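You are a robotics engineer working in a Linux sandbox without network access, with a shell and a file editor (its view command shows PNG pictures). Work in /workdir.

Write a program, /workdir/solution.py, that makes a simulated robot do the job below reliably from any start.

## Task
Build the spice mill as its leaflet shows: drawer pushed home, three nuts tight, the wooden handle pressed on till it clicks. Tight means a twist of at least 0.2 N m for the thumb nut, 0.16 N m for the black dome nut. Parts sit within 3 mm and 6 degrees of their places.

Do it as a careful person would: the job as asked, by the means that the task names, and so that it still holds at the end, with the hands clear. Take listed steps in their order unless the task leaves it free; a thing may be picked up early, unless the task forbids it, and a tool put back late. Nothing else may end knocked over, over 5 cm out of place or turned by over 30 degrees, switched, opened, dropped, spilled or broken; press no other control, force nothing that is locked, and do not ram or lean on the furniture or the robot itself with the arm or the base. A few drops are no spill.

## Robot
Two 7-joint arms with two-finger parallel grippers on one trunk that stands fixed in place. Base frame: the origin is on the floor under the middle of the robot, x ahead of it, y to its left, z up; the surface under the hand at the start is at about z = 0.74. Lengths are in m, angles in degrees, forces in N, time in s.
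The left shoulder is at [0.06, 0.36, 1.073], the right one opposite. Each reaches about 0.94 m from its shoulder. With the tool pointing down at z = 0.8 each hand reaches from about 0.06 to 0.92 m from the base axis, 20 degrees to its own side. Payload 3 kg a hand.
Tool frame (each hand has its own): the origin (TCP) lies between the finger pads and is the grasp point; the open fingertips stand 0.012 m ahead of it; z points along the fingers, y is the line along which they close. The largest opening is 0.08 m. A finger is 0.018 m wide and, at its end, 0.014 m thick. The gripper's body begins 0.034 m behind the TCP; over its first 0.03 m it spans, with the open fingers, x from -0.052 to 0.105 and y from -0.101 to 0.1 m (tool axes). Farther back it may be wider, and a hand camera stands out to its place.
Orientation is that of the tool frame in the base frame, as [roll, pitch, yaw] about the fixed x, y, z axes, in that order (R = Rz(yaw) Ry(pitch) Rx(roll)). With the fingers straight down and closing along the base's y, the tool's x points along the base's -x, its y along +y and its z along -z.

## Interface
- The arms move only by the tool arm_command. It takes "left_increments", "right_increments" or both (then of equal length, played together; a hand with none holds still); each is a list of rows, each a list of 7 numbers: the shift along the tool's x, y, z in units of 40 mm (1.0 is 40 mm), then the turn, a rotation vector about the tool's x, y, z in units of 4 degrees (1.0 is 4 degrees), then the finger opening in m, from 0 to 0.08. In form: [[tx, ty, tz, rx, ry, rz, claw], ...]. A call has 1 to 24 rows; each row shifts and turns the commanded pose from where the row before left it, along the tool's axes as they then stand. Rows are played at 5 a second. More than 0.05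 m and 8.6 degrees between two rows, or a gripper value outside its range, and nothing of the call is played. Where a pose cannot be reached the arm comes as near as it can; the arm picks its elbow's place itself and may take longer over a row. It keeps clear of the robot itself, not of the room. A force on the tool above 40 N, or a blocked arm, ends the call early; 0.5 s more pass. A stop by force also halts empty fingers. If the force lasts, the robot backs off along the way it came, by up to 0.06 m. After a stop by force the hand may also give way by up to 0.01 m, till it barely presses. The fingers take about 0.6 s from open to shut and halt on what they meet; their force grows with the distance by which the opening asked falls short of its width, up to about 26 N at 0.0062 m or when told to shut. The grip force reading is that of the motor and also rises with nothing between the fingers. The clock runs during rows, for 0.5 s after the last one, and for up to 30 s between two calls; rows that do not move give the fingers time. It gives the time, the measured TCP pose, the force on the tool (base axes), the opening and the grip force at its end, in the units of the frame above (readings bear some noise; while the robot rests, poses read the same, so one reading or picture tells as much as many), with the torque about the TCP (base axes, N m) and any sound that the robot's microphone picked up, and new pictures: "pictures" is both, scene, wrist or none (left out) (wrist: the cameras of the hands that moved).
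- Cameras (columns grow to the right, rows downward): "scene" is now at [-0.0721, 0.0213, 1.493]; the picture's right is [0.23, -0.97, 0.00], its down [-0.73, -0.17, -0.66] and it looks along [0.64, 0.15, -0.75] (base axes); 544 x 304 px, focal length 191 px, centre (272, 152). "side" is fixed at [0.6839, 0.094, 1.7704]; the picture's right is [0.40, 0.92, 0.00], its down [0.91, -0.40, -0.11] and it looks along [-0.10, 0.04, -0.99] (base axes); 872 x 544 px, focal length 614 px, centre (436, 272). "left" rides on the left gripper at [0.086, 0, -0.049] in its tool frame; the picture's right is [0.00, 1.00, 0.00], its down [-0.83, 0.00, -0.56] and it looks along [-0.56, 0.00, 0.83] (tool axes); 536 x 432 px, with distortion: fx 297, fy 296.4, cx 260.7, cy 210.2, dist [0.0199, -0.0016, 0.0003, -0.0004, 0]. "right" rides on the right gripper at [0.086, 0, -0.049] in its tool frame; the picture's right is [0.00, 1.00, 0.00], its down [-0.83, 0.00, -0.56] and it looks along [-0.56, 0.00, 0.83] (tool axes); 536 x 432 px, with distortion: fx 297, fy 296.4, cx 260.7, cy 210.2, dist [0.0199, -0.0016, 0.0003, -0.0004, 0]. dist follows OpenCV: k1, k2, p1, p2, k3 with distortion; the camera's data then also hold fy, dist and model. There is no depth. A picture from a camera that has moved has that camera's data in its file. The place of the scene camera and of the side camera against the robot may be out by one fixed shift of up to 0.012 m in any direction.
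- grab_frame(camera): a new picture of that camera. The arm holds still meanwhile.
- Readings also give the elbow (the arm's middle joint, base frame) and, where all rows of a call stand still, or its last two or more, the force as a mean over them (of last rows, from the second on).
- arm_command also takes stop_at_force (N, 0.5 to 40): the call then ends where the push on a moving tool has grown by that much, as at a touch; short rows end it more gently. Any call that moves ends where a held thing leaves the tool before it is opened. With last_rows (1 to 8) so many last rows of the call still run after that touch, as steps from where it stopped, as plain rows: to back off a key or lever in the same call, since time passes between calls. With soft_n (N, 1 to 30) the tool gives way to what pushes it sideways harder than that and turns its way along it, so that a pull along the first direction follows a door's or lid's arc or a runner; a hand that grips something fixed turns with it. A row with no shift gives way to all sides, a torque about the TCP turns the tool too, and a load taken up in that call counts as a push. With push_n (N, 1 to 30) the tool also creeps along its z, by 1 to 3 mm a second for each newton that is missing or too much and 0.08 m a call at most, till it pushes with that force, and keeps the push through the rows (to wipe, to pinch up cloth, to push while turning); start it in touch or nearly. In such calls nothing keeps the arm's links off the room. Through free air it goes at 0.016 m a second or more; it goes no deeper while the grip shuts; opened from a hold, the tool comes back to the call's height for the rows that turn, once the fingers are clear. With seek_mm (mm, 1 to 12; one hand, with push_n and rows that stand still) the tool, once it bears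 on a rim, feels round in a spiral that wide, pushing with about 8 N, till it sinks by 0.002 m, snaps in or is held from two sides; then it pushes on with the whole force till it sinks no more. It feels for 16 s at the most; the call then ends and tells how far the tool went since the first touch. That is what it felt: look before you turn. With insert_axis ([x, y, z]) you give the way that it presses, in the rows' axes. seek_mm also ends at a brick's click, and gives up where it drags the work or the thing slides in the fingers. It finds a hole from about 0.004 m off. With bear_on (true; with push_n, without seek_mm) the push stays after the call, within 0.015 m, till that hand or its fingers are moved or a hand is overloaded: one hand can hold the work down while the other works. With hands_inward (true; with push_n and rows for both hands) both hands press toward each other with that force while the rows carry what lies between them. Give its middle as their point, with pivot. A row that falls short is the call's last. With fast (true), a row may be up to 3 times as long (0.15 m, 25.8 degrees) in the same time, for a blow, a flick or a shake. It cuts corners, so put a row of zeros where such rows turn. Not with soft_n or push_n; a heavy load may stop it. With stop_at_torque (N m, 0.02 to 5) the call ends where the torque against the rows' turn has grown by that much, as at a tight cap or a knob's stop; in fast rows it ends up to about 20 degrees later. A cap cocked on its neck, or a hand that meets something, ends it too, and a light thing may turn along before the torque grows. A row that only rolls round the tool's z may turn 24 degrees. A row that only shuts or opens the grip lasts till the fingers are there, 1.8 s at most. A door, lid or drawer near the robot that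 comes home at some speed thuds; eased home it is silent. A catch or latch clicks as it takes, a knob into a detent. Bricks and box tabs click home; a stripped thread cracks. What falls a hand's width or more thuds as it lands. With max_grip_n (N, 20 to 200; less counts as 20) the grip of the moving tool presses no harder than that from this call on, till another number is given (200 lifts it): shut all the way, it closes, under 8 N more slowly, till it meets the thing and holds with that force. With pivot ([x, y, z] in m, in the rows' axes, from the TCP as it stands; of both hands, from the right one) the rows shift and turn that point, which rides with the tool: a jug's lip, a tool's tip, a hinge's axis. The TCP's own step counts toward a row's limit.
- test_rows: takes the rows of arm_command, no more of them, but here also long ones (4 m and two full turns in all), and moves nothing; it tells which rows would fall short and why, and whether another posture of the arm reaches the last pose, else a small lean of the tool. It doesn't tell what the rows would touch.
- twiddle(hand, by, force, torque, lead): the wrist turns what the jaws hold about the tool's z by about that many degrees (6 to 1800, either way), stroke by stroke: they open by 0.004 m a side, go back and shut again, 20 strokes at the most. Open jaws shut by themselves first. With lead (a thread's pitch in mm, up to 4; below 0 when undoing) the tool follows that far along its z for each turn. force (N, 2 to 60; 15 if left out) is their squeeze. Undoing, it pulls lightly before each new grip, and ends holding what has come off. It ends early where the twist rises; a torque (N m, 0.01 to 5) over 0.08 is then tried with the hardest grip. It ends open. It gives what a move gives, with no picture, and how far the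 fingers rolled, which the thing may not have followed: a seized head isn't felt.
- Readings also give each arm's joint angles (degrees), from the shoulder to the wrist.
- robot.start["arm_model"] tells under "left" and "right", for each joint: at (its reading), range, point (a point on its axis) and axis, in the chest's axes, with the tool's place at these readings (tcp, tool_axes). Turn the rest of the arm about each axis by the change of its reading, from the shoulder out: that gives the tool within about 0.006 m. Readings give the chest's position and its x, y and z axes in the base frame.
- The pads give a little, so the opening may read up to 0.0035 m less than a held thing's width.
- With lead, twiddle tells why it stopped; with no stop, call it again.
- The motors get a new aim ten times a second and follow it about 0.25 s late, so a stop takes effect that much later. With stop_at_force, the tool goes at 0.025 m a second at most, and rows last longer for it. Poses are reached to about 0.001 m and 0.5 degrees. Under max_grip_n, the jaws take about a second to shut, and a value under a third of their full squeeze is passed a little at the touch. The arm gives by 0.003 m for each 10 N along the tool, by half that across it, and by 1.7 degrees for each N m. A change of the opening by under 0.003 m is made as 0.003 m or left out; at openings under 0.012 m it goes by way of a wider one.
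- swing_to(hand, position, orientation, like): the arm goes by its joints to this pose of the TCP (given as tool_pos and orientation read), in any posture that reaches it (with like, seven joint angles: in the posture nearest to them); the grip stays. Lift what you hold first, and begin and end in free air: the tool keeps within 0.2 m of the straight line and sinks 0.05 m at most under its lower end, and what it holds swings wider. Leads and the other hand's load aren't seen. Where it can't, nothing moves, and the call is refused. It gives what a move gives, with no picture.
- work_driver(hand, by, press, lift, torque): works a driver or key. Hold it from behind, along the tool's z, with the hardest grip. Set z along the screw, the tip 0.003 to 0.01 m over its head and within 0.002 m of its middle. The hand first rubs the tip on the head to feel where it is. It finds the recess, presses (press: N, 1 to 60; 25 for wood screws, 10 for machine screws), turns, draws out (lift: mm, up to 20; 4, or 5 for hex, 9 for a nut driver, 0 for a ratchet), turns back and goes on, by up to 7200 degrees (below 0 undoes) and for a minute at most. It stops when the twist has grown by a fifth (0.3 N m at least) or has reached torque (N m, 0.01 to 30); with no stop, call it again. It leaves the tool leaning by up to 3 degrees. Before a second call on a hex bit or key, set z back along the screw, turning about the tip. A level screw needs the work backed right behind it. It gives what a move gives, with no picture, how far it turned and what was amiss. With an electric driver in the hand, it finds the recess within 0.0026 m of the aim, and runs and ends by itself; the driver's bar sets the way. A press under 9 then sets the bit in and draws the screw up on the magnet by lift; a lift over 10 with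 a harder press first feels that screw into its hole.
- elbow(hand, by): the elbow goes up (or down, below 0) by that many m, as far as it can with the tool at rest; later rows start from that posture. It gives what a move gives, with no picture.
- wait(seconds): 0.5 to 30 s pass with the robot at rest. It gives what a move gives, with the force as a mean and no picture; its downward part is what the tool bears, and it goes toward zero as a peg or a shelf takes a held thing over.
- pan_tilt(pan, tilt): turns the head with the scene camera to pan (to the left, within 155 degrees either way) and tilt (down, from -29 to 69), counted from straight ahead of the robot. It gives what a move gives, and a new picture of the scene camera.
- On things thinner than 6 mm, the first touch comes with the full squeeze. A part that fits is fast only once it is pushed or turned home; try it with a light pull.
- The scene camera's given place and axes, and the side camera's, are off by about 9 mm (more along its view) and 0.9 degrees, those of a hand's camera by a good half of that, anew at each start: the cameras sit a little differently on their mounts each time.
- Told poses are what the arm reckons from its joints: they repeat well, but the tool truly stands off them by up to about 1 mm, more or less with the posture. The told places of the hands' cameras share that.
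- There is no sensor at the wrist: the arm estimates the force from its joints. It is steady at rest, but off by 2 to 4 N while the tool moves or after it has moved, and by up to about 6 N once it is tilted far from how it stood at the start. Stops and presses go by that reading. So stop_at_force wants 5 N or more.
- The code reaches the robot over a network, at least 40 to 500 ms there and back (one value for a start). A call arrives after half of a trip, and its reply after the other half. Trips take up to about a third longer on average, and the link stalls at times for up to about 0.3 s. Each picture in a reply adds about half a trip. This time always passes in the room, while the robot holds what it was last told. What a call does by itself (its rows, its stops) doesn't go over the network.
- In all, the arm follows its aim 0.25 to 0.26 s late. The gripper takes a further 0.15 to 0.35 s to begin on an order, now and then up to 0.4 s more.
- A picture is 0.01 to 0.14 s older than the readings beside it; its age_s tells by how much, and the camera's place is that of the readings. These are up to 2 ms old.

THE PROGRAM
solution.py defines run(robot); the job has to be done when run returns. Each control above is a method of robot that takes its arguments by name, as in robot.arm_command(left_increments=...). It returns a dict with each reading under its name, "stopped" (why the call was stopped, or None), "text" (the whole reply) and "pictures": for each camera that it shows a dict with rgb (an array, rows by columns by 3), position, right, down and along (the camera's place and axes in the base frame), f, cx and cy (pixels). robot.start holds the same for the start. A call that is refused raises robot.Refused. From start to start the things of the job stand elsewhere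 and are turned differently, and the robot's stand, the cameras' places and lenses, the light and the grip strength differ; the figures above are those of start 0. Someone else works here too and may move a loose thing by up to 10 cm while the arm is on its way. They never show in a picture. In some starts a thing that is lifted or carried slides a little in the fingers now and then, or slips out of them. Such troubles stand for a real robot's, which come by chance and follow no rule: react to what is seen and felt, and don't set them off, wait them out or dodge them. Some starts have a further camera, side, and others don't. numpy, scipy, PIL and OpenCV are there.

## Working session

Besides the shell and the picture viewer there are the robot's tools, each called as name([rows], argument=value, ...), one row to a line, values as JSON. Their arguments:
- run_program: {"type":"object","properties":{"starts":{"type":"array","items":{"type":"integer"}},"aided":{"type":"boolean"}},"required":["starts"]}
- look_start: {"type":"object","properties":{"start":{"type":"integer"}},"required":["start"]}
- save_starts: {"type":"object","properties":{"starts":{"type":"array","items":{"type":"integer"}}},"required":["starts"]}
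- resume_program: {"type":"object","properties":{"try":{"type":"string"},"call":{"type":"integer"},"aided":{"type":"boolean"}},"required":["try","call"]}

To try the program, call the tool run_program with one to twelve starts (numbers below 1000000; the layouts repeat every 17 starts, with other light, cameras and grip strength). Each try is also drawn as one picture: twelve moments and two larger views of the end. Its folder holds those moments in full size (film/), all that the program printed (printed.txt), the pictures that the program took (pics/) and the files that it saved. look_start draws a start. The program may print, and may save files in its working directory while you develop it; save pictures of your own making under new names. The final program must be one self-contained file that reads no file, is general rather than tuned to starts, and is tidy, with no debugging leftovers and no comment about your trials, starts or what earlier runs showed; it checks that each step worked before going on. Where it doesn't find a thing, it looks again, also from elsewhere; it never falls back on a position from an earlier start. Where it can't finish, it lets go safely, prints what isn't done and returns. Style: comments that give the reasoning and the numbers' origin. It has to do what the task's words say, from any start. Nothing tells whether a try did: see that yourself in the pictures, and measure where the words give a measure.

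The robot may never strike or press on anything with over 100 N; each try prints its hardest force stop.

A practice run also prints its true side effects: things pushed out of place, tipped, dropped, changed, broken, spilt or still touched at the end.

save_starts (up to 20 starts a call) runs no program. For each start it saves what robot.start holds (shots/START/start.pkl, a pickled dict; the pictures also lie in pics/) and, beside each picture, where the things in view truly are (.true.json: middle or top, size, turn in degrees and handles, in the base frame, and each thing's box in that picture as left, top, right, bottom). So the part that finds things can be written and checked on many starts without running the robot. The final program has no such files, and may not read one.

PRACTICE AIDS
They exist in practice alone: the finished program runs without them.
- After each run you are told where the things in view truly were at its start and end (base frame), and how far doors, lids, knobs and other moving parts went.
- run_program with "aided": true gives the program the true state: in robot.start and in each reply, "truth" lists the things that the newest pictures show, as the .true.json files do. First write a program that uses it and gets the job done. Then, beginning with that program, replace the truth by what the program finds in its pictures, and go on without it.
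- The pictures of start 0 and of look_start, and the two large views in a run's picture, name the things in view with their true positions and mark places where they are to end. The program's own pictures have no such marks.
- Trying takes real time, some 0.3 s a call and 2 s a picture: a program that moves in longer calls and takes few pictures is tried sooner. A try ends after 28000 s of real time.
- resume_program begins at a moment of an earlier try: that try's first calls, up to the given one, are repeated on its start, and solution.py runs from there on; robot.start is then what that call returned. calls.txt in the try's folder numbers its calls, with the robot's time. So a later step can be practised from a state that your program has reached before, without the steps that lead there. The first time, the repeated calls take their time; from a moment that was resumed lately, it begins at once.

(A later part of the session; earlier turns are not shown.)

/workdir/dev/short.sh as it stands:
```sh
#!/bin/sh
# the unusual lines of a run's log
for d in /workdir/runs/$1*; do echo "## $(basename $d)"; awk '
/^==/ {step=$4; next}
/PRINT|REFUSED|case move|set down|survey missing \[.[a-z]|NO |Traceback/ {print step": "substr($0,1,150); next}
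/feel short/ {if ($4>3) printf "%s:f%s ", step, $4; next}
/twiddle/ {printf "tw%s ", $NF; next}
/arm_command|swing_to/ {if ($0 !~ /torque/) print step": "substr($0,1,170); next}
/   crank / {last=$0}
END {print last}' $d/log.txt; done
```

run_program(starts=[25,28,22,29,30,31], aided=true)

```text
start 25: the program ran to its end; ended at 1758 s after 682 calls; force stops 0; side effects: none; picture: runs/045_start25/film.png
truly, at the start (base frame, m): mill case middle [0.601, 0.123, 0.802], turned -85.0 degrees; mill drawer middle [0.457, -0.146, 0.758], turned -130.0 degrees; grinding ring middle [0.58, -0.011, 0.751], turned 8.0 degrees; mill spindle middle [0.489, 0.146, 0.792], turned 105.0 degrees; copper hopper middle [0.612, 0.316, 0.76], turned -108.0 degrees; bridge bar middle [0.597, -0.133, 0.758], turned -107.0 degrees; nylon washer middle [0.715, -0.139, 0.756], turned -107.0 degrees; steel collar middle [0.706, 0.325, 0.748], turned -3.0 degrees; red crank middle [0.733, 0.151, 0.751], turned 174.0 degrees; thumb nut middle [0.709, 0.125, 0.747], turned -122.0 degrees; thumb nut middle [0.747, 0.477, 0.747], turned 54.0 degrees; black dome nut middle [0.682, 0.005, 0.751], turned 150.0 degrees; wooden crank handle middle [0.495, -0.034, 0.753], turned -70.0 degrees; mill parts rest middle [0.649, -0.149, 0.747], turned -107.0 degrees; spindle holder middle [0.505, 0.35, 0.749], turned -90.0 degrees; brass post middle [0.5, -0.319, 0.787], turned -90.0 degrees
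truly, at the end (base frame, m): mill case middle [0.406, 0.132, 0.802], turned -91.0 degrees; mill drawer middle [0.404, 0.101, 0.77], turned -91.0 degrees; grinding ring middle [0.406, 0.132, 0.807], turned -8.0 degrees; mill spindle middle [0.406, 0.132, 0.843], turned 91.0 degrees; copper hopper middle [0.405, 0.132, 0.824], turned -48.0 degrees; bridge bar middle [0.406, 0.131, 0.849], turned -90.0 degrees; nylon washer middle [0.406, 0.133, 0.855], turned 0.0 degrees; steel collar middle [0.406, 0.132, 0.865], turned 120.0 degrees; red crank middle [0.406, 0.093, 0.883], turned -89.0 degrees; thumb nut middle [0.405, 0.069, 0.86], turned -156.0 degrees; thumb nut middle [0.406, 0.195, 0.86], turned 7.0 degrees; black dome nut middle [0.406, 0.132, 0.895], turned 122.0 degrees; wooden crank handle middle [0.407, 0.049, 0.894], turned -23.0 degrees; brass post middle [0.5, -0.363, 0.787], turned -90.0 degrees; brass post middle [0.5, -0.319, 0.787], turned -90.0 degrees; brass post middle [0.5, -0.407, 0.787], turned -90.0 degrees
Attempt 1 at the crank failed: the crank does not go on.
The mill is built. 682 calls, t=1758, cpu 179

start 28: the program ran to its end; ended at 1296 s after 393 calls; force stops 0; side effects: none; picture: runs/045_start28/film.png
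truly, at the start (base frame, m): mill case middle [0.554, 0.232, 0.802], turned 20.0 degrees; mill drawer middle [0.518, 0.022, 0.758], turned -179.0 degrees; grinding ring middle [0.34, 0.211, 0.751], turned 80.0 degrees; mill spindle middle [0.534, 0.584, 0.792], turned 10.0 degrees; copper hopper middle [0.688, 0.41, 0.76], turned -73.0 degrees; bridge bar middle [0.648, -0.024, 0.758], turned -90.0 degrees; nylon washer middle [0.763, 0.006, 0.756], turned -90.0 degrees; steel collar middle [0.458, 0.377, 0.748], turned 43.0 degrees; red crank middle [0.717, 0.281, 0.751], turned -68.0 degrees; thumb nut middle [0.547, 0.524, 0.747], turned -165.0 degrees; thumb nut middle [0.834, 0.456, 0.747], turned 14.0 degrees; black dome nut middle [0.692, 0.553, 0.751], turned -170.0 degrees; wooden crank handle middle [0.601, 0.099, 0.753], turned -78.0 degrees; spindle holder middle [0.505, 0.45, 0.749], turned -90.0 degrees; brass post middle [0.5, -0.219, 0.787], turned -90.0 degrees; mill parts rest middle [0.703, -0.024, 0.747], turned -90.0 degrees
truly, at the end (base frame, m): mill case middle [0.54, 0.254, 0.802], turned -46.0 degrees; mill drawer middle [0.561, 0.233, 0.77], turned -46.0 degrees; grinding ring middle [0.54, 0.254, 0.807], turned 92.0 degrees; mill spindle middle [0.539, 0.254, 0.843], turned -135.0 degrees; copper hopper middle [0.541, 0.253, 0.824], turned 2.0 degrees; bridge bar middle [0.539, 0.254, 0.849], turned 134.0 degrees; nylon washer middle [0.539, 0.254, 0.855], turned -76.0 degrees; steel collar middle [0.539, 0.254, 0.865], turned -4.0 degrees; red crank middle [0.567, 0.226, 0.883], turned -45.0 degrees; thumb nut middle [0.496, 0.3, 0.86], turned 159.0 degrees; thumb nut middle [0.583, 0.209, 0.86], turned -97.0 degrees; black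 dome nut middle [0.54, 0.254, 0.895], turned 85.0 degrees; wooden crank handle middle [0.598, 0.195, 0.894], turned -69.0 degrees; brass post middle [0.5, -0.351, 0.787], turned -90.0 degrees; brass post middle [0.5, -0.307, 0.787], turned -90.0 degrees; brass post middle [0.5, -0.263, 0.787], turned -90.0 degrees
The mill is built. 393 calls, t=1296, cpu 166

start 22: the program ran to its end; ended at 1408 s after 514 calls; force stops 0; side effects: none; picture: runs/045_start22/film.png
truly, at the start (base frame, m): mill case middle [0.51, -0.015, 0.802], turned 1.0 degrees; mill drawer middle [0.415, 0.21, 0.758], turned -95.0 degrees; grinding ring middle [0.662, 0.349, 0.751], turned -114.0 degrees; mill spindle middle [0.556, 0.363, 0.792], turned -174.0 degrees; copper hopper middle [0.693, 0.129, 0.76], turned -175.0 degrees; bridge bar middle [0.626, -0.149, 0.758], turned -91.0 degrees; nylon washer middle [0.741, -0.121, 0.756], turned -91.0 degrees; steel collar middle [0.642, 0.22, 0.748], turned -61.0 degrees; red crank middle [0.724, -0.074, 0.751], turned -149.0 degrees; thumb nut middle [0.411, 0.472, 0.747], turned -54.0 degrees; thumb nut middle [0.764, 0.282, 0.747], turned 68.0 degrees; black dome nut middle [0.531, 0.206, 0.751], turned 154.0 degrees; wooden crank handle middle [0.642, 0.044, 0.753], turned 69.0 degrees; brass post middle [0.5, -0.319, 0.787], turned -90.0 degrees; mill parts rest middle [0.681, -0.15, 0.747], turned -91.0 degrees; spindle holder middle [0.505, 0.35, 0.749], turned -90.0 degrees
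truly, at the end (base frame, m): mill case middle [0.465, -0.044, 0.802], turned -60.0 degrees; mill drawer middle [0.481, -0.07, 0.77], turned -60.0 degrees; grinding ring middle [0.464, -0.044, 0.807], turned -160.0 degrees; mill spindle middle [0.465, -0.043, 0.843], turned -59.0 degrees; copper hopper middle [0.465, -0.043, 0.824], turned 102.0 degrees; bridge bar middle [0.465, -0.044, 0.849], turned -60.0 degrees; nylon washer middle [0.465, -0.044, 0.855], turned -60.0 degrees; steel collar middle [0.464, -0.043, 0.865], turned -104.0 degrees; red crank middle [0.484, -0.076, 0.883], turned -59.0 degrees; thumb nut middle [0.434, 0.01, 0.86], turned -134.0 degrees; thumb nut middle [0.497, -0.099, 0.86], turned -27.0 degrees; black dome nut middle [0.464, -0.043, 0.895], turned 108.0 degrees; wooden crank handle middle [0.507, -0.113, 0.894], turned 27.0 degrees; brass post middle [0.5, -0.363, 0.787], turned -90.0 degrees; brass post middle [0.5, -0.319, 0.787], turned -90.0 degrees; brass post middle [0.5, -0.407, 0.787], turned -90.0 degrees
Attempt 1 at the spindle failed: the spindle slipped out of the fingers.
The mill is built. 514 calls, t=1408, cpu 189

start 29: the program ran to its end; ended at 1569 s after 602 calls; force stops 0; side effects: none; picture: runs/045_start29/film.png
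truly, at the start (base frame, m): mill case middle [0.488, 0.128, 0.802], turned 59.0 degrees; mill drawer middle [0.481, -0.208, 0.758], turned -115.0 degrees; grinding ring middle [0.48, 0.292, 0.751], turned 85.0 degrees; mill spindle middle [0.74, 0.174, 0.792], turned 45.0 degrees; copper hopper middle [0.721, 0.284, 0.76], turned -105.0 degrees; bridge bar middle [0.641, -0.165, 0.758], turned -75.0 degrees; nylon washer middle [0.744, -0.107, 0.756], turned -75.0 degrees; steel collar middle [0.423, 0.282, 0.748], turned -50.0 degrees; red crank middle [0.46, -0.062, 0.751], turned 167.0 degrees; thumb nut middle [0.812, 0.398, 0.747], turned 0.0 degrees; thumb nut middle [0.62, 0.095, 0.747], turned 10.0 degrees; black dome nut middle [0.606, 0.043, 0.751], turned 79.0 degrees; wooden crank handle middle [0.735, -0.038, 0.753], turned 176.0 degrees; mill parts rest middle [0.694, -0.151, 0.747], turned -75.0 degrees; brass post middle [0.55, -0.319, 0.787], turned -90.0 degrees; spindle holder middle [0.555, 0.35, 0.749], turned -90.0 degrees
truly, at the end (base frame, m): mill case middle [0.39, 0.045, 0.802], turned 45.0 degrees; mill drawer middle [0.412, 0.066, 0.77], turned 45.0 degrees; grinding ring middle [0.391, 0.045, 0.807], turned 31.0 degrees; mill spindle middle [0.39, 0.044, 0.843], turned -48.0 degrees; copper hopper middle [0.39, 0.045, 0.824], turned -45.0 degrees; bridge bar middle [0.39, 0.045, 0.849], turned 45.0 degrees; nylon washer middle [0.39, 0.045, 0.855], turned -30.0 degrees; steel collar middle [0.39, 0.045, 0.865], turned -67.0 degrees; red crank middle [0.417, 0.072, 0.883], turned 46.0 degrees; thumb nut middle [0.345, 0.0, 0.86], turned -111.0 degrees; thumb nut middle [0.435, 0.089, 0.86], turned 8.0 degrees; black dome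 nut middle [0.39, 0.045, 0.894], turned 48.0 degrees; wooden crank handle middle [0.448, 0.103, 0.895], turned -28.0 degrees; brass post middle [0.55, -0.363, 0.787], turned -90.0 degrees; brass post middle [0.55, -0.319, 0.787], turned -90.0 degrees; brass post middle [0.55, -0.407, 0.787], turned -90.0 degrees
Attempt 1 at the ring failed: the ring slipped out of the fingers.
Attempt 2 at the ring failed: the fingers closed to 0.0 mm, which is not the ring's width.
Attempt 1 at the spindle failed: the spindle slipped out of the fingers.
The mill is built. 601 calls, t=1569, cpu 738

start 30: the program ran to its end; ended at 1358 s after 493 calls; force stops 1, the hardest at 42 N; side effects: none; picture: runs/045_start30/film.png
truly, at the start (base frame, m): mill case middle [0.432, 0.025, 0.802], turned 89.0 degrees; mill drawer middle [0.461, 0.19, 0.758], turned -43.0 degrees; grinding ring middle [0.431, 0.361, 0.751], turned 80.0 degrees; mill spindle middle [0.759, 0.534, 0.792], turned 91.0 degrees; copper hopper middle [0.493, 0.504, 0.76], turned -52.0 degrees; bridge bar middle [0.621, -0.109, 0.758], turned -58.0 degrees; nylon washer middle [0.704, -0.024, 0.756], turned -58.0 degrees; steel collar middle [0.638, 0.44, 0.748], turned 142.0 degrees; red crank middle [0.772, 0.095, 0.751], turned -125.0 degrees; thumb nut middle [0.637, 0.183, 0.747], turned 180.0 degrees; thumb nut middle [0.715, 0.395, 0.747], turned 161.0 degrees; black dome nut middle [0.792, 0.215, 0.751], turned 71.0 degrees; wooden crank handle middle [0.677, 0.262, 0.753], turned -47.0 degrees; mill parts rest middle [0.668, -0.081, 0.747], turned -58.0 degrees; spindle holder middle [0.555, 0.4, 0.749], turned -90.0 degrees; brass post middle [0.55, -0.269, 0.787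], turned -90.0 degrees
truly, at the end (base frame, m): mill case middle [0.431, 0.026, 0.802], turned 89.0 degrees; mill drawer middle [0.431, 0.056, 0.77], turned 89.0 degrees; grinding ring middle [0.431, 0.025, 0.807], turned 123.0 degrees; mill spindle middle [0.431, 0.025, 0.843], turned 0.0 degrees; copper hopper middle [0.431, 0.025, 0.824], turned -97.0 degrees; bridge bar middle [0.431, 0.025, 0.849], turned 89.0 degrees; nylon washer middle [0.431, 0.025, 0.855], turned -60.0 degrees; steel collar middle [0.431, 0.025, 0.865], turned 57.0 degrees; red crank middle [0.433, 0.064, 0.883], turned 87.0 degrees; thumb nut middle [0.432, 0.089, 0.86], turned 144.0 degrees; thumb nut middle [0.43, -0.037, 0.86], turned 80.0 degrees; black dome nut middle [0.431, 0.026, 0.894], turned 84.0 degrees; wooden crank handle middle [0.435, 0.108, 0.894], turned 44.0 degrees; brass post middle [0.55, -0.357, 0.787], turned -90.0 degrees; brass post middle [0.55, -0.401, 0.787], turned -90.0 degrees; brass post middle [0.55, -0.313, 0.787], turned -90.0 degrees
Attempt 1 at the bar failed: the bar slipped out of the fingers.
Attempt 1 at the collar failed: the collar slipped out of the fingers.
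The mill is built. 492 calls, t=1358, cpu 125

start 31: the program ran to its end; ended at 1587 s after 626 calls; force stops 0; side effects: none; picture: runs/045_start31/film.png
truly, at the start (base frame, m): mill case middle [0.63, 0.177, 0.802], turned 0.0 degrees; mill drawer middle [0.358, -0.016, 0.758], turned 174.0 degrees; grinding ring middle [0.717, 0.477, 0.751], turned -167.0 degrees; mill spindle middle [0.759, 0.163, 0.792], turned -27.0 degrees; copper hopper middle [0.656, 0.305, 0.76], turned -98.0 degrees; bridge bar middle [0.652, -0.144, 0.758], turned -91.0 degrees; nylon washer middle [0.768, -0.116, 0.756], turned -91.0 degrees; steel collar middle [0.642, 0.392, 0.748], turned 167.0 degrees; red crank middle [0.578, 0.023, 0.751], turned -103.0 degrees; thumb nut middle [0.552, 0.496, 0.747], turned 1.0 degrees; thumb nut middle [0.48, 0.458, 0.747], turned 144.0 degrees; black dome nut middle [0.512, 0.097, 0.751], turned -176.0 degrees; wooden crank handle middle [0.474, -0.093, 0.753], turned -164.0 degrees; mill parts rest middle [0.707, -0.145, 0.747], turned -91.0 degrees; spindle holder middle [0.505, 0.35, 0.749], turned -90.0 degrees; brass post middle [0.5, -0.319, 0.787], turned -90.0 degrees
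truly, at the end (base frame, m): mill case middle [0.645, 0.165, 0.802], turned -89.0 degrees; mill drawer middle [0.646, 0.134, 0.77], turned -89.0 degrees; grinding ring middle [0.646, 0.165, 0.807], turned 164.0 degrees; mill spindle middle [0.645, 0.165, 0.843], turned -2.0 degrees; copper hopper middle [0.646, 0.165, 0.824], turned -96.0 degrees; bridge bar middle [0.646, 0.165, 0.849], turned -89.0 degrees; nylon washer middle [0.646, 0.166, 0.855], turned -64.0 degrees; steel collar middle [0.646, 0.165, 0.865], turned 148.0 degrees; red crank middle [0.646, 0.127, 0.883], turned -90.0 degrees; thumb nut middle [0.645, 0.228, 0.86], turned -151.0 degrees; thumb nut middle [0.646, 0.102, 0.86], turned 109.0 degrees; black dome nut middle [0.645, 0.165, 0.894], turned -130.0 degrees; wooden crank handle middle [0.646, 0.083, 0.894], turned -61.0 degrees; brass post middle [0.5, -0.363, 0.787], turned -90.0 degrees; brass post middle [0.5, -0.319, 0.787], turned -90.0 degrees; brass post middle [0.5, -0.407, 0.787], turned -90.0 degrees
Attempt 1 at the drawer failed: no hand has room to get there.
Attempt 1 at the nut failed: the nut does not go on.
The mill is built. 626 calls, t=1587, cpu 191
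```

```bash
cd /workdir; dev/short.sh 045 | cut -c1-420
```

```text
## 045_start22
drawer:   case move (array([ 0.465, -0.045]), -60, 'right')
drawer:   case moved [ 0.466 -0.044] -60.3
drawer:   case move None
drawer:f58.7 drawer:f4.9 spindle:     #116 swing_to left [-0.4, -0.1, 0.2] stopped (left hand): the held thing left the tool; the commanded pose is now the measured one  
spindle: PRINT Attempt 1 at the spindle failed: the spindle slipped out of the fingers.
spindle:   #185 set down
spindle:f18.6 spindle:f3.2 tw1000.0 tw900.0 tw260.0 tw1080.0 tw1020.0 tw87.0 crank:f8.0 dome:f3.6 tw1080.0 tw960.0 handle:f12.8 handle:f12.7 handle:f12.7 handle:f12.7 handle:f12.6 handle:f12.6 handle:f12.8 handle:f12.8 handle:f12.8 handle:f12.7 handle:f12.6 handle:f12.8 handle:f12.8 handle:f12.7 handle:     #508 arm_command left [-3.6, 5.0, 26.2] None snap 
handle: PRINT The mill is built. 514 calls, t=1408, cpu 189
   crank 1.0 d-s 167 s-c 0 c-m 1
## 045_start25
drawer:   case move (array([0.405, 0.135]), -90, 'right')
drawer:   case moved [0.406 0.135] -90.0
drawer:   case move None
drawer:f62.2 drawer:f5.8 hopper:f3.1 nut:f7.2 nut:f8.4 nut:f8.1 nut:f7.8 tw1080.0 tw920.0 tw135.0 tw1080.0 tw990.0 tw111.0 crank:f13.0 crank:f5.1 crank:f6.6 crank:f5.0 crank:f5.6 crank:f5.1 crank:f5.3 crank:f5.2 crank:f5.3 crank:f4.8 crank:f5.2 crank:f4.9 crank:f5.2 crank:f5.2 crank:f5.5 crank:f5.1 crank:f7.4 crank:f5.4 crank:f5.4 crank:f5.4 crank:f7.7 crank:f5.2 crank:f6.7 crank:f5.4 crank:f9.0 crank:f5.3 crank:f6.1
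crank:   #498 survey missing ['crank'] [0.405 0.132] -91
crank:   #504 set down
crank:f10.1 dome:f3.4 tw1080.0 tw900.0 tw60.0 handle:f13.5 handle:f13.6 handle:f13.3 handle:f13.4 handle:f13.7 handle:f13.3 handle:f13.4 handle:f13.4 handle:f13.3 handle:f13.5 handle:f13.6 handle:f13.4 handle:f13.5 handle:f13.5 handle:     #676 arm_command left [1.1, -0.3, 24.4] None snap 
handle: PRINT The mill is built. 682 calls, t=1758, cpu 179
   crank 1.7 d-s 31 s-c 0 c-m 2
## 045_start28
drawer:   case move (array([0.54 , 0.255]), -45, 'left')
drawer:   case moved [0.542 0.254] -45.5
drawer:   case move None
drawer:f4.0 spindle:f6.0 spindle:f7.4 hopper:f3.1 nut:f7.6 nut:f8.2 nut:f5.6 tw980.0 tw900.0 tw311.0 tw960.0 tw900.0 tw311.0 crank:f9.8 tw1080.0 tw940.0 tw20.0 handle:f15.3 handle:f14.9 handle:f15.0 handle:     #387 arm_command left [-5.5, 2.0, 27.8] None snap 
handle: PRINT The mill is built. 393 calls, t=1296, cpu 166
   crank 0.8 d-s -140 s-c 0 c-m 1
## 045_start29
drawer:   case move (array([0.39 , 0.045]), 45, 'left')
drawer:   case moved [0.391 0.044] 45.3
drawer:   case move None
drawer:f3.2 ring:     #95 swing_to left [-0.4, -0.1, 0.9] stopped (left hand): the held thing left the tool; the commanded pose is now the measured one  
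ring: PRINT Attempt 1 at the ring failed: the ring slipped out of the fingers.
ring: PRINT Attempt 2 at the ring failed: the fingers closed to 0.0 mm, which is not the ring's width.
spindle:     #223 swing_to left [-1.3, -0.9, 1.9] stopped (left hand): the held thing left the tool; the commanded pose is now the measured one  
spindle: PRINT Attempt 1 at the spindle failed: the spindle slipped out of the fingers.
spindle:   #289 set down
spindle:f3.9 nut:f6.4 nut:f7.0 nut:f6.4 nut:f6.8 nut:f6.6 tw1030.0 tw900.0 tw234.0 nut:f7.2 tw1080.0 tw900.0 tw184.0 crank:f9.6 dome:f3.1 tw1000.0 tw890.0 tw150.0 handle: REFUSED swing_to it found no way there; nothing moved
handle:     #595 arm_command left [-1.6, 4.2, 24.3] None snap 
handle: PRINT The mill is built. 601 calls, t=1569, cpu 738
   crank 0.9 d-s 96 s-c -4 c-m 1
## 045_start30
drawer:   case move None
drawer:   #59 set down
drawer:f4.3 hopper:f3.4 bar:     #139 arm_command right [0.7, 0.7, -1.0] stopped in row 5 (right hand): the held thing left the tool; the commanded pose is now the measured one  
bar: PRINT Attempt 1 at the bar failed: the bar slipped out of the fingers.
tw1080.0 tw920.0 tw254.0 nut:f6.9 tw1080.0 tw960.0 tw135.0 collar:     #279 swing_to left [-4.9, -24.7, 6.9] stopped (left hand): the held thing left the tool; the commanded pose is now the measured one  
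collar: PRINT Attempt 1 at the collar failed: the collar slipped out of the fingers.
crank:f5.4 crank:f3.8 dome:f4.6 dome:f4.8 dome:f3.6 tw990.0 tw900.0 tw150.0 handle: REFUSED swing_to it found no way there; nothing moved
handle:     #485 arm_command left [-3.4, 0.4, 26.0] None snap 
handle:     #486 arm_command left [0.2, -0.8, 2.2] stopped in row 2 (left hand): the force on the tool passed its limit at 42 N (the readings are from after the   
handle: PRINT The mill is built. 492 calls, t=1358, cpu 125
   crank -1.6 d-s 84 s-c 3 c-m -2
## 045_start31
drawer:   case move (array([0.645, 0.165]), -90, 'left')
drawer:   case moved [0.646 0.165] -90.2
drawer:   case move None
drawer:   #73 set down
drawer:f61.2 drawer: PRINT Attempt 1 at the drawer failed: no hand has room to get there.
drawer:f6.5 ring:f3.2 spindle:f3.3 nut:f6.4 nut:f8.0 nut:f7.2 nut:f6.8 nut:f6.1 nut:f6.8 nut:f8.3 nut:f8.3 nut:f8.1 nut:f8.0 nut:f8.0 nut:f7.9 nut:f7.8 nut:f7.1 nut:f8.0 nut:f8.0 nut:f8.1 nut:f7.9 nut:f8.0 nut:f7.9 nut:f8.0 nut:f7.8 nut:f7.6 nut:f7.6 nut:f7.9 nut:f7.7 nut:f7.7 nut:f8.0 nut:f7.8 nut:f7.7 nut:f7.7 nut: PRINT Attempt 1 at the nut failed: the nut does not go on.
nut:   #370 survey missing ['nut'] [0.647 0.165] -90
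nut:   #376 set down
tw1080.0 tw990.0 tw111.0 nut:f3.3 tw1080.0 tw990.0 tw87.0 crank:f9.4 tw1080.0 tw960.0 handle:f13.1 handle:f13.4 handle:f13.1 handle:f13.1 handle:     #620 arm_command right [-2.7, -4.3, 25.0] None snap 
handle: PRINT The mill is built. 626 calls, t=1587, cpu 191
   crank 0.1 d-s -128 s-c -2 c-m -1
```

```bash
cd /workdir && wc -l src/* && cat dev/mk2.sh && ls runs | tail -20
```

```text
    28 src/a_head.py
    96 src/b_geom.py
   167 src/c_shape.py
   165 src/d_parts.py
   156 src/e_view.py
   154 src/e_wfit.py
   146 src/e_xfind.py
   206 src/f_arm.py
   146 src/g_room.py
   225 src/h_plan.py
   283 src/i_job.py
   280 src/j_build.py
  2052 total
#!/bin/sh
cd /workdir; for f in src/*.py; do cat $f; echo; echo; done > solution.py; for f in "$@"; do cat dev/$f >> solution.py; done
038_start5
039_start5
040_start5
041_start1
041_start6
042_start6
043_start1
043_start6
044_start18
044_start20
044_start24
044_start25
044_start26
044_start28
045_start22
045_start25
045_start28
045_start29
045_start30
045_start31
```

```bash
cd /workdir && cat src/i_job.py
```

```text
# ---------------------------------------------------------------------------
# Looking and handling.
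# ---------------------------------------------------------------------------

# The left camera's x and y, how far it looks up from straight down, and where to; the right one mirrors it.
SURVEY = [(0.34, 0.31, 8, 15), (0.44, 0.31, 12, 25), (0.52, 0.31, 26, 80), (0.56, 0.31, 14, 25), (0.65, 0.31, 28, 55),
          (0.65, 0.28, 34, 5), (0.63, 0.15, 40, 0), (0.63, 0.11, 26, -45), (0.55, 0.11, 18, -90), (0.46, 0.11, 18, -125),
          (0.42, 0.13, 15, -60)]
# Sideways offsets to try when a part meets a rim: holes here take a part from about 1.5 mm off.
NUDGES = [(0, 0)] + [(r * np.cos(a), r * np.sin(a)) for r, n in ((1.5, 6), (3, 10), (4.5, 14)) for a in np.arange(n) * 2 * np.pi / n]


class Hands(Planner):
    def travel(self, arm, joints, goal):
        body = [PALM_POINTS, finger_points(arm.opening)]
        if arm.load:
            body.append(apply(inv(arm.grasp.pose), arm.load.shape.edges[:, :3]))
        relief, other = self.relief(), self.other_arm(arm)
        relief.rivals[arm] = other.bulk(other.joints)
        for _ in range(4):
            route = relief.route(arm, joints, goal, np.vstack(body))
            if route:
                break
            # The hand may stand too close to something for any swing, so it feels its way toward free air.
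            arm.feel(shift(*0.03 * unit(MIDDLE + [0, 0, 0.45] - arm.tool[:3, 3])) @ arm.tool, 4 * MM, 10)
        else:
            raise Trouble(f"the {arm.side} arm finds no clear way")
        start, stops = route
        if apart(start, arm.tool) > MM:
            arm.move(start)
        for k, (posture, tool) in enumerate(stops):
            if not k or tool is not stops[k - 1][1]:
                arm.swing(posture, tool)

    def park(self, arm):
        if apart(arm.tool, arm.park) > 0.01:
            self.travel(arm, arm.park_joints, arm.park)

    def go(self, way, alone=True):
        if not way:
            raise Trouble("no hand has room to get there")
        if alone:
            self.park(self.other_arm(way.arm))
        self.travel(way.arm, way.joints, way.hover)
        if not way.arm.load:
            way.arm.grip(way.opening)
        return way.arm

    def glance(self, tools):
        """The view, in a list, from whichever of these poses a hand gets to most easily; no view if it gets to none."""
        relief = self.relief()
        way = cheapest(relief.way(arm, [tool], 0.08) for tool in tools for arm in self.arms)
        return [self.go(way).look()] if way else []

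    def scan(self):
        """Pictures of the whole table by both hand cameras, from other places after each failure."""
        views, aside = [], 0.02 * np.sin(2.4 * self.failures)
        for arm in self.arms:
            self.park(self.other_arm(arm))
            own, relief = [], self.relief()
            for x, y, lean, heading in SURVEY:
                camera = shift(x + aside, y * arm.outward, 1.11) @ rz(heading * arm.outward + 500 * aside) @ ry(-lean)
                way = relief.way(arm, [camera @ DOWN @ rz(90) @ inv(CAMERA)], 0.08)
                if way:
                    own.append(self.go(way).look())
            if arm.cast is None:
                calibrate(arm, own)
            views += own
        return views

    def measure(self, things, views, doubt, frame=None):
        """Fits things to the views as one; returns whether they are borne out there."""
        before = [thing.pose for thing in things]
        fit(things, views, doubt, self.others(*things), frame)
        seen = evidence(things, views, self.others(*things), 0.5) > CONVINCING
        for thing, T in zip(things, before):
            thing.pose = thing.pose if seen else T
        return seen

    def survey(self):
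        """Keeps what is still where it was, finds what is not, and maps the rest."""
        views = self.scan()
        finder, held = Finder(views, self.rests, self.table), [arm.load for arm in self.arms if arm.load]
        # What may have tumbled is found afresh, and now and then all is, but for what is stuck on the mill, where the finder does not look.
        self.things = [thing for thing in self.things
                       if (self.failures % 3 < 2 and thing.kind not in self.upset or thing.middle[2] > TABLE + 0.06)
                       and self.measure([thing], nearest_views(views, thing), thing.doubt)]
        if not (self.mill and self.measure(self.mill, nearest_views(views, self.mill[0]), self.mill[0].doubt)):
            self.find_mill(finder)
        for kind in KINDS.values():
            for _ in range(kind.count - sum(thing.kind is kind for thing in self.others() + held)):
                self.things += filter(None, [finder.find(kind, self.others())])
        self.check_last(finder)
        self.table, self.scenery = scenery(views, self.others())
        if len(self.mill) == 1:
            self.find_opening(views)

    def check_last(self, finder):
        """The part fitted last may have come off again; then it shows better on the table than on the mill."""
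        last = self.mill[-1]
        stray = len(self.mill) > 1 and finder.find(last.kind, self.others())
        if stray:
            on_mill, on_table = (evidence([thing], nearest_views(finder.views, thing), self.others(last)) for thing in (last, stray))
            if on_table > on_mill:
                self.mill.pop()
                self.things.append(stray)

    def find_mill(self, finder):
        case = finder.find(KINDS["case"], self.things)
        if not case:
            raise Trouble("the case is not in sight")
        if self.mill and case.pose[:3, 0] @ self.case[:3, 0] < 0:   # it is taken not to have been turned about
            case.pose = case.pose @ rz(180)
        self.mill = [case] + [Thing(part.kind, case.pose @ inv(self.case) @ part.pose) for part in self.mill[1:]]

    def find_opening(self, views):
        """Turns the case's +x to its open end.  Where the views show neither end well, a hand goes to look at one."""
        ends = self.case @ rz([0, 180])
        for lean in 48, 40, 55, 33:
            votes = np.array([openness(end, views, self.things) for end in ends])
            if np.ptp(votes) > 1:
                self.mill[0].pose = ends[votes.argmax()]
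                return
            cameras = [(end, end @ mm(72, 0, 24) @ rz(aside) @ ry(lean) @ mm(z=260) @ DOWN) for end in ends for aside in (-25, 0, 25)]
            views = views + self.glance(camera @ rz(spin) @ inv(CAMERA) for end, camera in cameras for spin in (0, 90, 180, 270)
                                        if not hidden(apply(end, END_WALL), camera[:3, 3], self.things).any())
        raise Trouble("the case's open end is not in sight")

    def measure_mill(self, views, *held):
        """An arm misjudges its own height by up to 1 mm, so to each view the mill may stand a little high or low."""
        level = shift(z=TABLE - self.case[2, 3])
        for part in self.mill:
            part.pose = level @ part.pose
        self.things += held   # what the hand holds hides a piece of the mill
        seen = self.measure(self.mill, views, (2, 2, 0.8, 0, 0, 1.5))
        self.things = [thing for thing in self.things if thing not in held]
        if not seen:
            raise Trouble("the mill is not where it was")

    def examine(self, part):
        """Close looks from three sides tell in which of several ways a part lies."""
        views, rests, others = [], self.rests(part.kind), self.others(part)
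        for headings in HEADINGS.reshape(3, -1)[:, 2:6]:
            views += self.glance(shift(*part.middle) @ rz(heading) @ ry(lean) @ DOWN @ mm(z=-100) for heading in headings for lean in (0, 30, 50))
        place = min((part.pose @ inv(rest) for rest in rests), key=tilt_of)
        guesses = [guess for rest in rests for guess in swivelled(Thing(part.kind, shift(*place[:2, 3], TABLE) @ rz(yaw_of(place)) @ rest))]
        for guess in guesses:
            fit([guess], views, 1.3 * guess.doubt, others)
        part.pose = max(part, *guesses, key=lambda guess: evidence([guess], views, others, 0.5)).pose
        if not self.measure([part], views, part.doubt):
            raise Trouble(f"the {part.name} is not where it was")

    def take(self, part, grasp, way):
        """Looks at the part from close by, grips it and checks the grip by its width."""
        arm, held = self.go(way), inv(part.pose) @ way.tool
        if not self.measure([part], [arm.look()], np.where(np.isin(np.arange(6), (0, 1, 5)), 1.5, 0.3) * part.doubt):
            raise Trouble(f"the {part.name} is not where it was")
        tool = part.pose @ held
        self.touched = part.kind
        self.used.append(grasp)
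        arm.exit = grasp.opening, tool @ HOVER
        arm.move(tool @ mm(z=-40))
        if arm.feel(tool, 3 * MM, 8) > 2.5 * MM and arm.feel(tool, 2 * MM, 10) > 2.5 * MM:
            raise Trouble(f"the fingers met something on their way to the {part.name}")
        if abs(arm.grip(0) - grasp.width + MM) > 2.5 * MM:
            raise Trouble(f"the fingers closed to {arm.opening / MM:.1f} mm, which is not the {part.name}'s width")
        self.things.remove(part)
        arm.load, arm.grasp, arm.exit = part, grasp, None
        arm.move(mm(z=20) @ arm.tool, 6 * MM)
        return arm

    @staticmethod
    def let_go(arm):
        """Opens the fingers a little and draws them back along themselves."""
        arm.load, arm.exit = None, (arm.grasp.opening, arm.tool @ HOVER)
        arm.leave()

    def set_down(self, arm, places):
        """Puts what the hand holds on the table, at the first of the places that it can reach."""
        part, relief = arm.load, self.relief()
        way = next(filter(None, (self.to_goal(relief, arm, [(T, 0) for T in poses], arm.grasp, LIFT) for poses in places)), None)
        self.go(way)
        arm.feel(mm(z=-1) @ way.tool)
        part.pose = way.tool @ inv(arm.grasp.pose)
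        self.things.append(part)
        self.let_go(arm)
        if not self.measure([part], [arm.look()], (4, 4, 0, 0, 0, part.doubt[5])):
            raise Trouble(f"the {part.name} is not where it was put")

    def set_aside(self, part, helps=lambda: True):
        """Moves a part to a place where that helps, if there is one; returns whether it did."""
        start = part.pose
        for poses in self.spare_places(part) if self.can_take(part) else ():
            goals = []
            for part.pose in poses:
                goals += [(part.pose, 0)] if helps() else []
            part.pose = start
            plan = self.transfer(part, goals, LIFT)
            if plan:
                self.set_down(self.take(part, *plan), [[T for T, _ in goals]])
                return True
        return False

    def fetch(self, step):
        """Takes a part of the step's kind.  One that no hand can bring straight to the mill
        is first put down where a hand can, and parts that are in the way are set aside."""
        for _ in range(4):
            parts, (goals, back) = self.loose(step.kind.name), self.goals(step)
            for part in parts:
                if len({round(tilt_of(rest)) for rest in self.rests(part.kind)}) > 1 and part.middle[2] < TABLE + 0.06:
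                    self.examine(part)
                plan = self.transfer(part, goals, back, step.swivel)
                if plan:
                    return self.take(part, *plan)
            if not parts:
                # Only the crank is long and light enough to lie on a small part and hide it.
                any(self.set_aside(crank) for crank in self.loose("crank") if crank.middle[2] > TABLE + 14 * MM)
                raise Trouble(f"no {step.kind.name} is in sight")
            near = sorted((thing for thing in self.things if thing.kind.grasps and thing is not part),
                          key=lambda thing: apart(thing.pose, part.pose))[:3]
            if not (self.set_aside(part, lambda: self.transfer(part, goals, back, step.swivel))
                    or any(self.set_aside(thing, lambda: self.can_take(part)) for thing in near
                           if not self.can_take(part) and self.can_take(part, thing))):
                break
        raise Trouble(f"no hand can get at the {step.kind.name}")

    def insert(self, arm, step):
        """Brings the held part to the mill, sees where both are, and feels the part in."""
        part, (goals, back) = arm.load, self.goals(step)
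        way = self.to_goal(self.relief(), arm, goals, arm.grasp, back, step.swivel)
        if not way:
            raise Trouble(f"there is no room to fit the {part.name}")
        base = self.fitted(step.on)
        goal = inv(base.pose) @ way.tool @ inv(arm.grasp.pose)
        self.go(way)
        view = arm.look()
        part.pose = arm.tool @ inv(arm.grasp.pose)
        self.measure_mill([view], part)
        # The pads fix the part along their closing line; it can only have slid between them, or drooped, the more the
        # farther from its middle it is held.  A view from the side tells little along the line of sight, which is x here.
        droop = 1.5 + norm(part.middle[:2] - arm.tool[:2, 3]) / (25 * MM)
        trust = 1 if view.eye[2] > part.middle[2] + 0.03 else 0.35
        fit([part], [view], (2 * trust, 0.3, 2, 0.3, droop * trust, 0.3), self.mill, arm.tool @ ry(30))
        if base.name == "crank":   # from the side its droop shows well, but not its heading
            fit([base], [view], (0.3, 0.3, 1.5, 1, 4, 0.7), [part, *self.others(base)], base.pose)
        held, part.pose = inv(part.pose) @ arm.tool, base.pose @ goal
        arm.exit = arm.grasp.opening, shift(*back + 6 * MM * unit(back)) @ part.pose @ held
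        self.feel_in(arm, step, part.pose, held, back)
        self.mill.append(part)
        self.let_go(arm)

    def feel_in(self, arm, step, goal, held, back):
        """Presses the part toward its goal; where it meets a rim, tries again a little to one side or turned."""
        outward, sideways = unit(back), self.case[:3, 1]

        def aim(angle, gap):
            return shift(*MM * nudge @ [np.cross(sideways, outward), sideways] + gap * outward) @ goal @ rz(angle) @ held

        def swivel(end, gap):
            if end != angle:
                arm.rows([arm.tool, *aim(np.linspace(angle, end, 2 + int(abs(end - angle) / 4)), gap)])
            return end

        def press():
            arm.feel(aim(angle, -1.5 * MM))
            return (arm.tool - aim(angle, 0))[:3, 3] @ outward

        tries, angle, gap, least = [(np.zeros(2), step.sweeps[0])], 0, norm(back) + 2 * MM, np.inf
        while tries:
            nudge, (first, last) = tries.pop(0)
            arm.move(aim(angle, gap + 3 * MM), 8 * MM)
            angle = swivel(first, gap + 3 * MM)
            gap = press()
            if first != last and 3 * MM < gap < norm(back) - 5 * MM:
                angle = swivel(last, gap - 1.5 * MM)   # which makes the arm bear on it with 5 N
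                gap = press()
            if gap < 3 * MM:
                swivel(0 if first != last else angle, 0.5 * MM)
                return
            arm.move(shift(*3 * MM * outward) @ arm.tool, 4 * MM)
            if gap < least - 4 * MM:   # it has met a deeper rim, and the search begins anew from here
                least, tries = gap, list(product(nudge + NUDGES, step.sweeps))[1:]
        raise Trouble(f"the {step.kind.name} does not go on")
```

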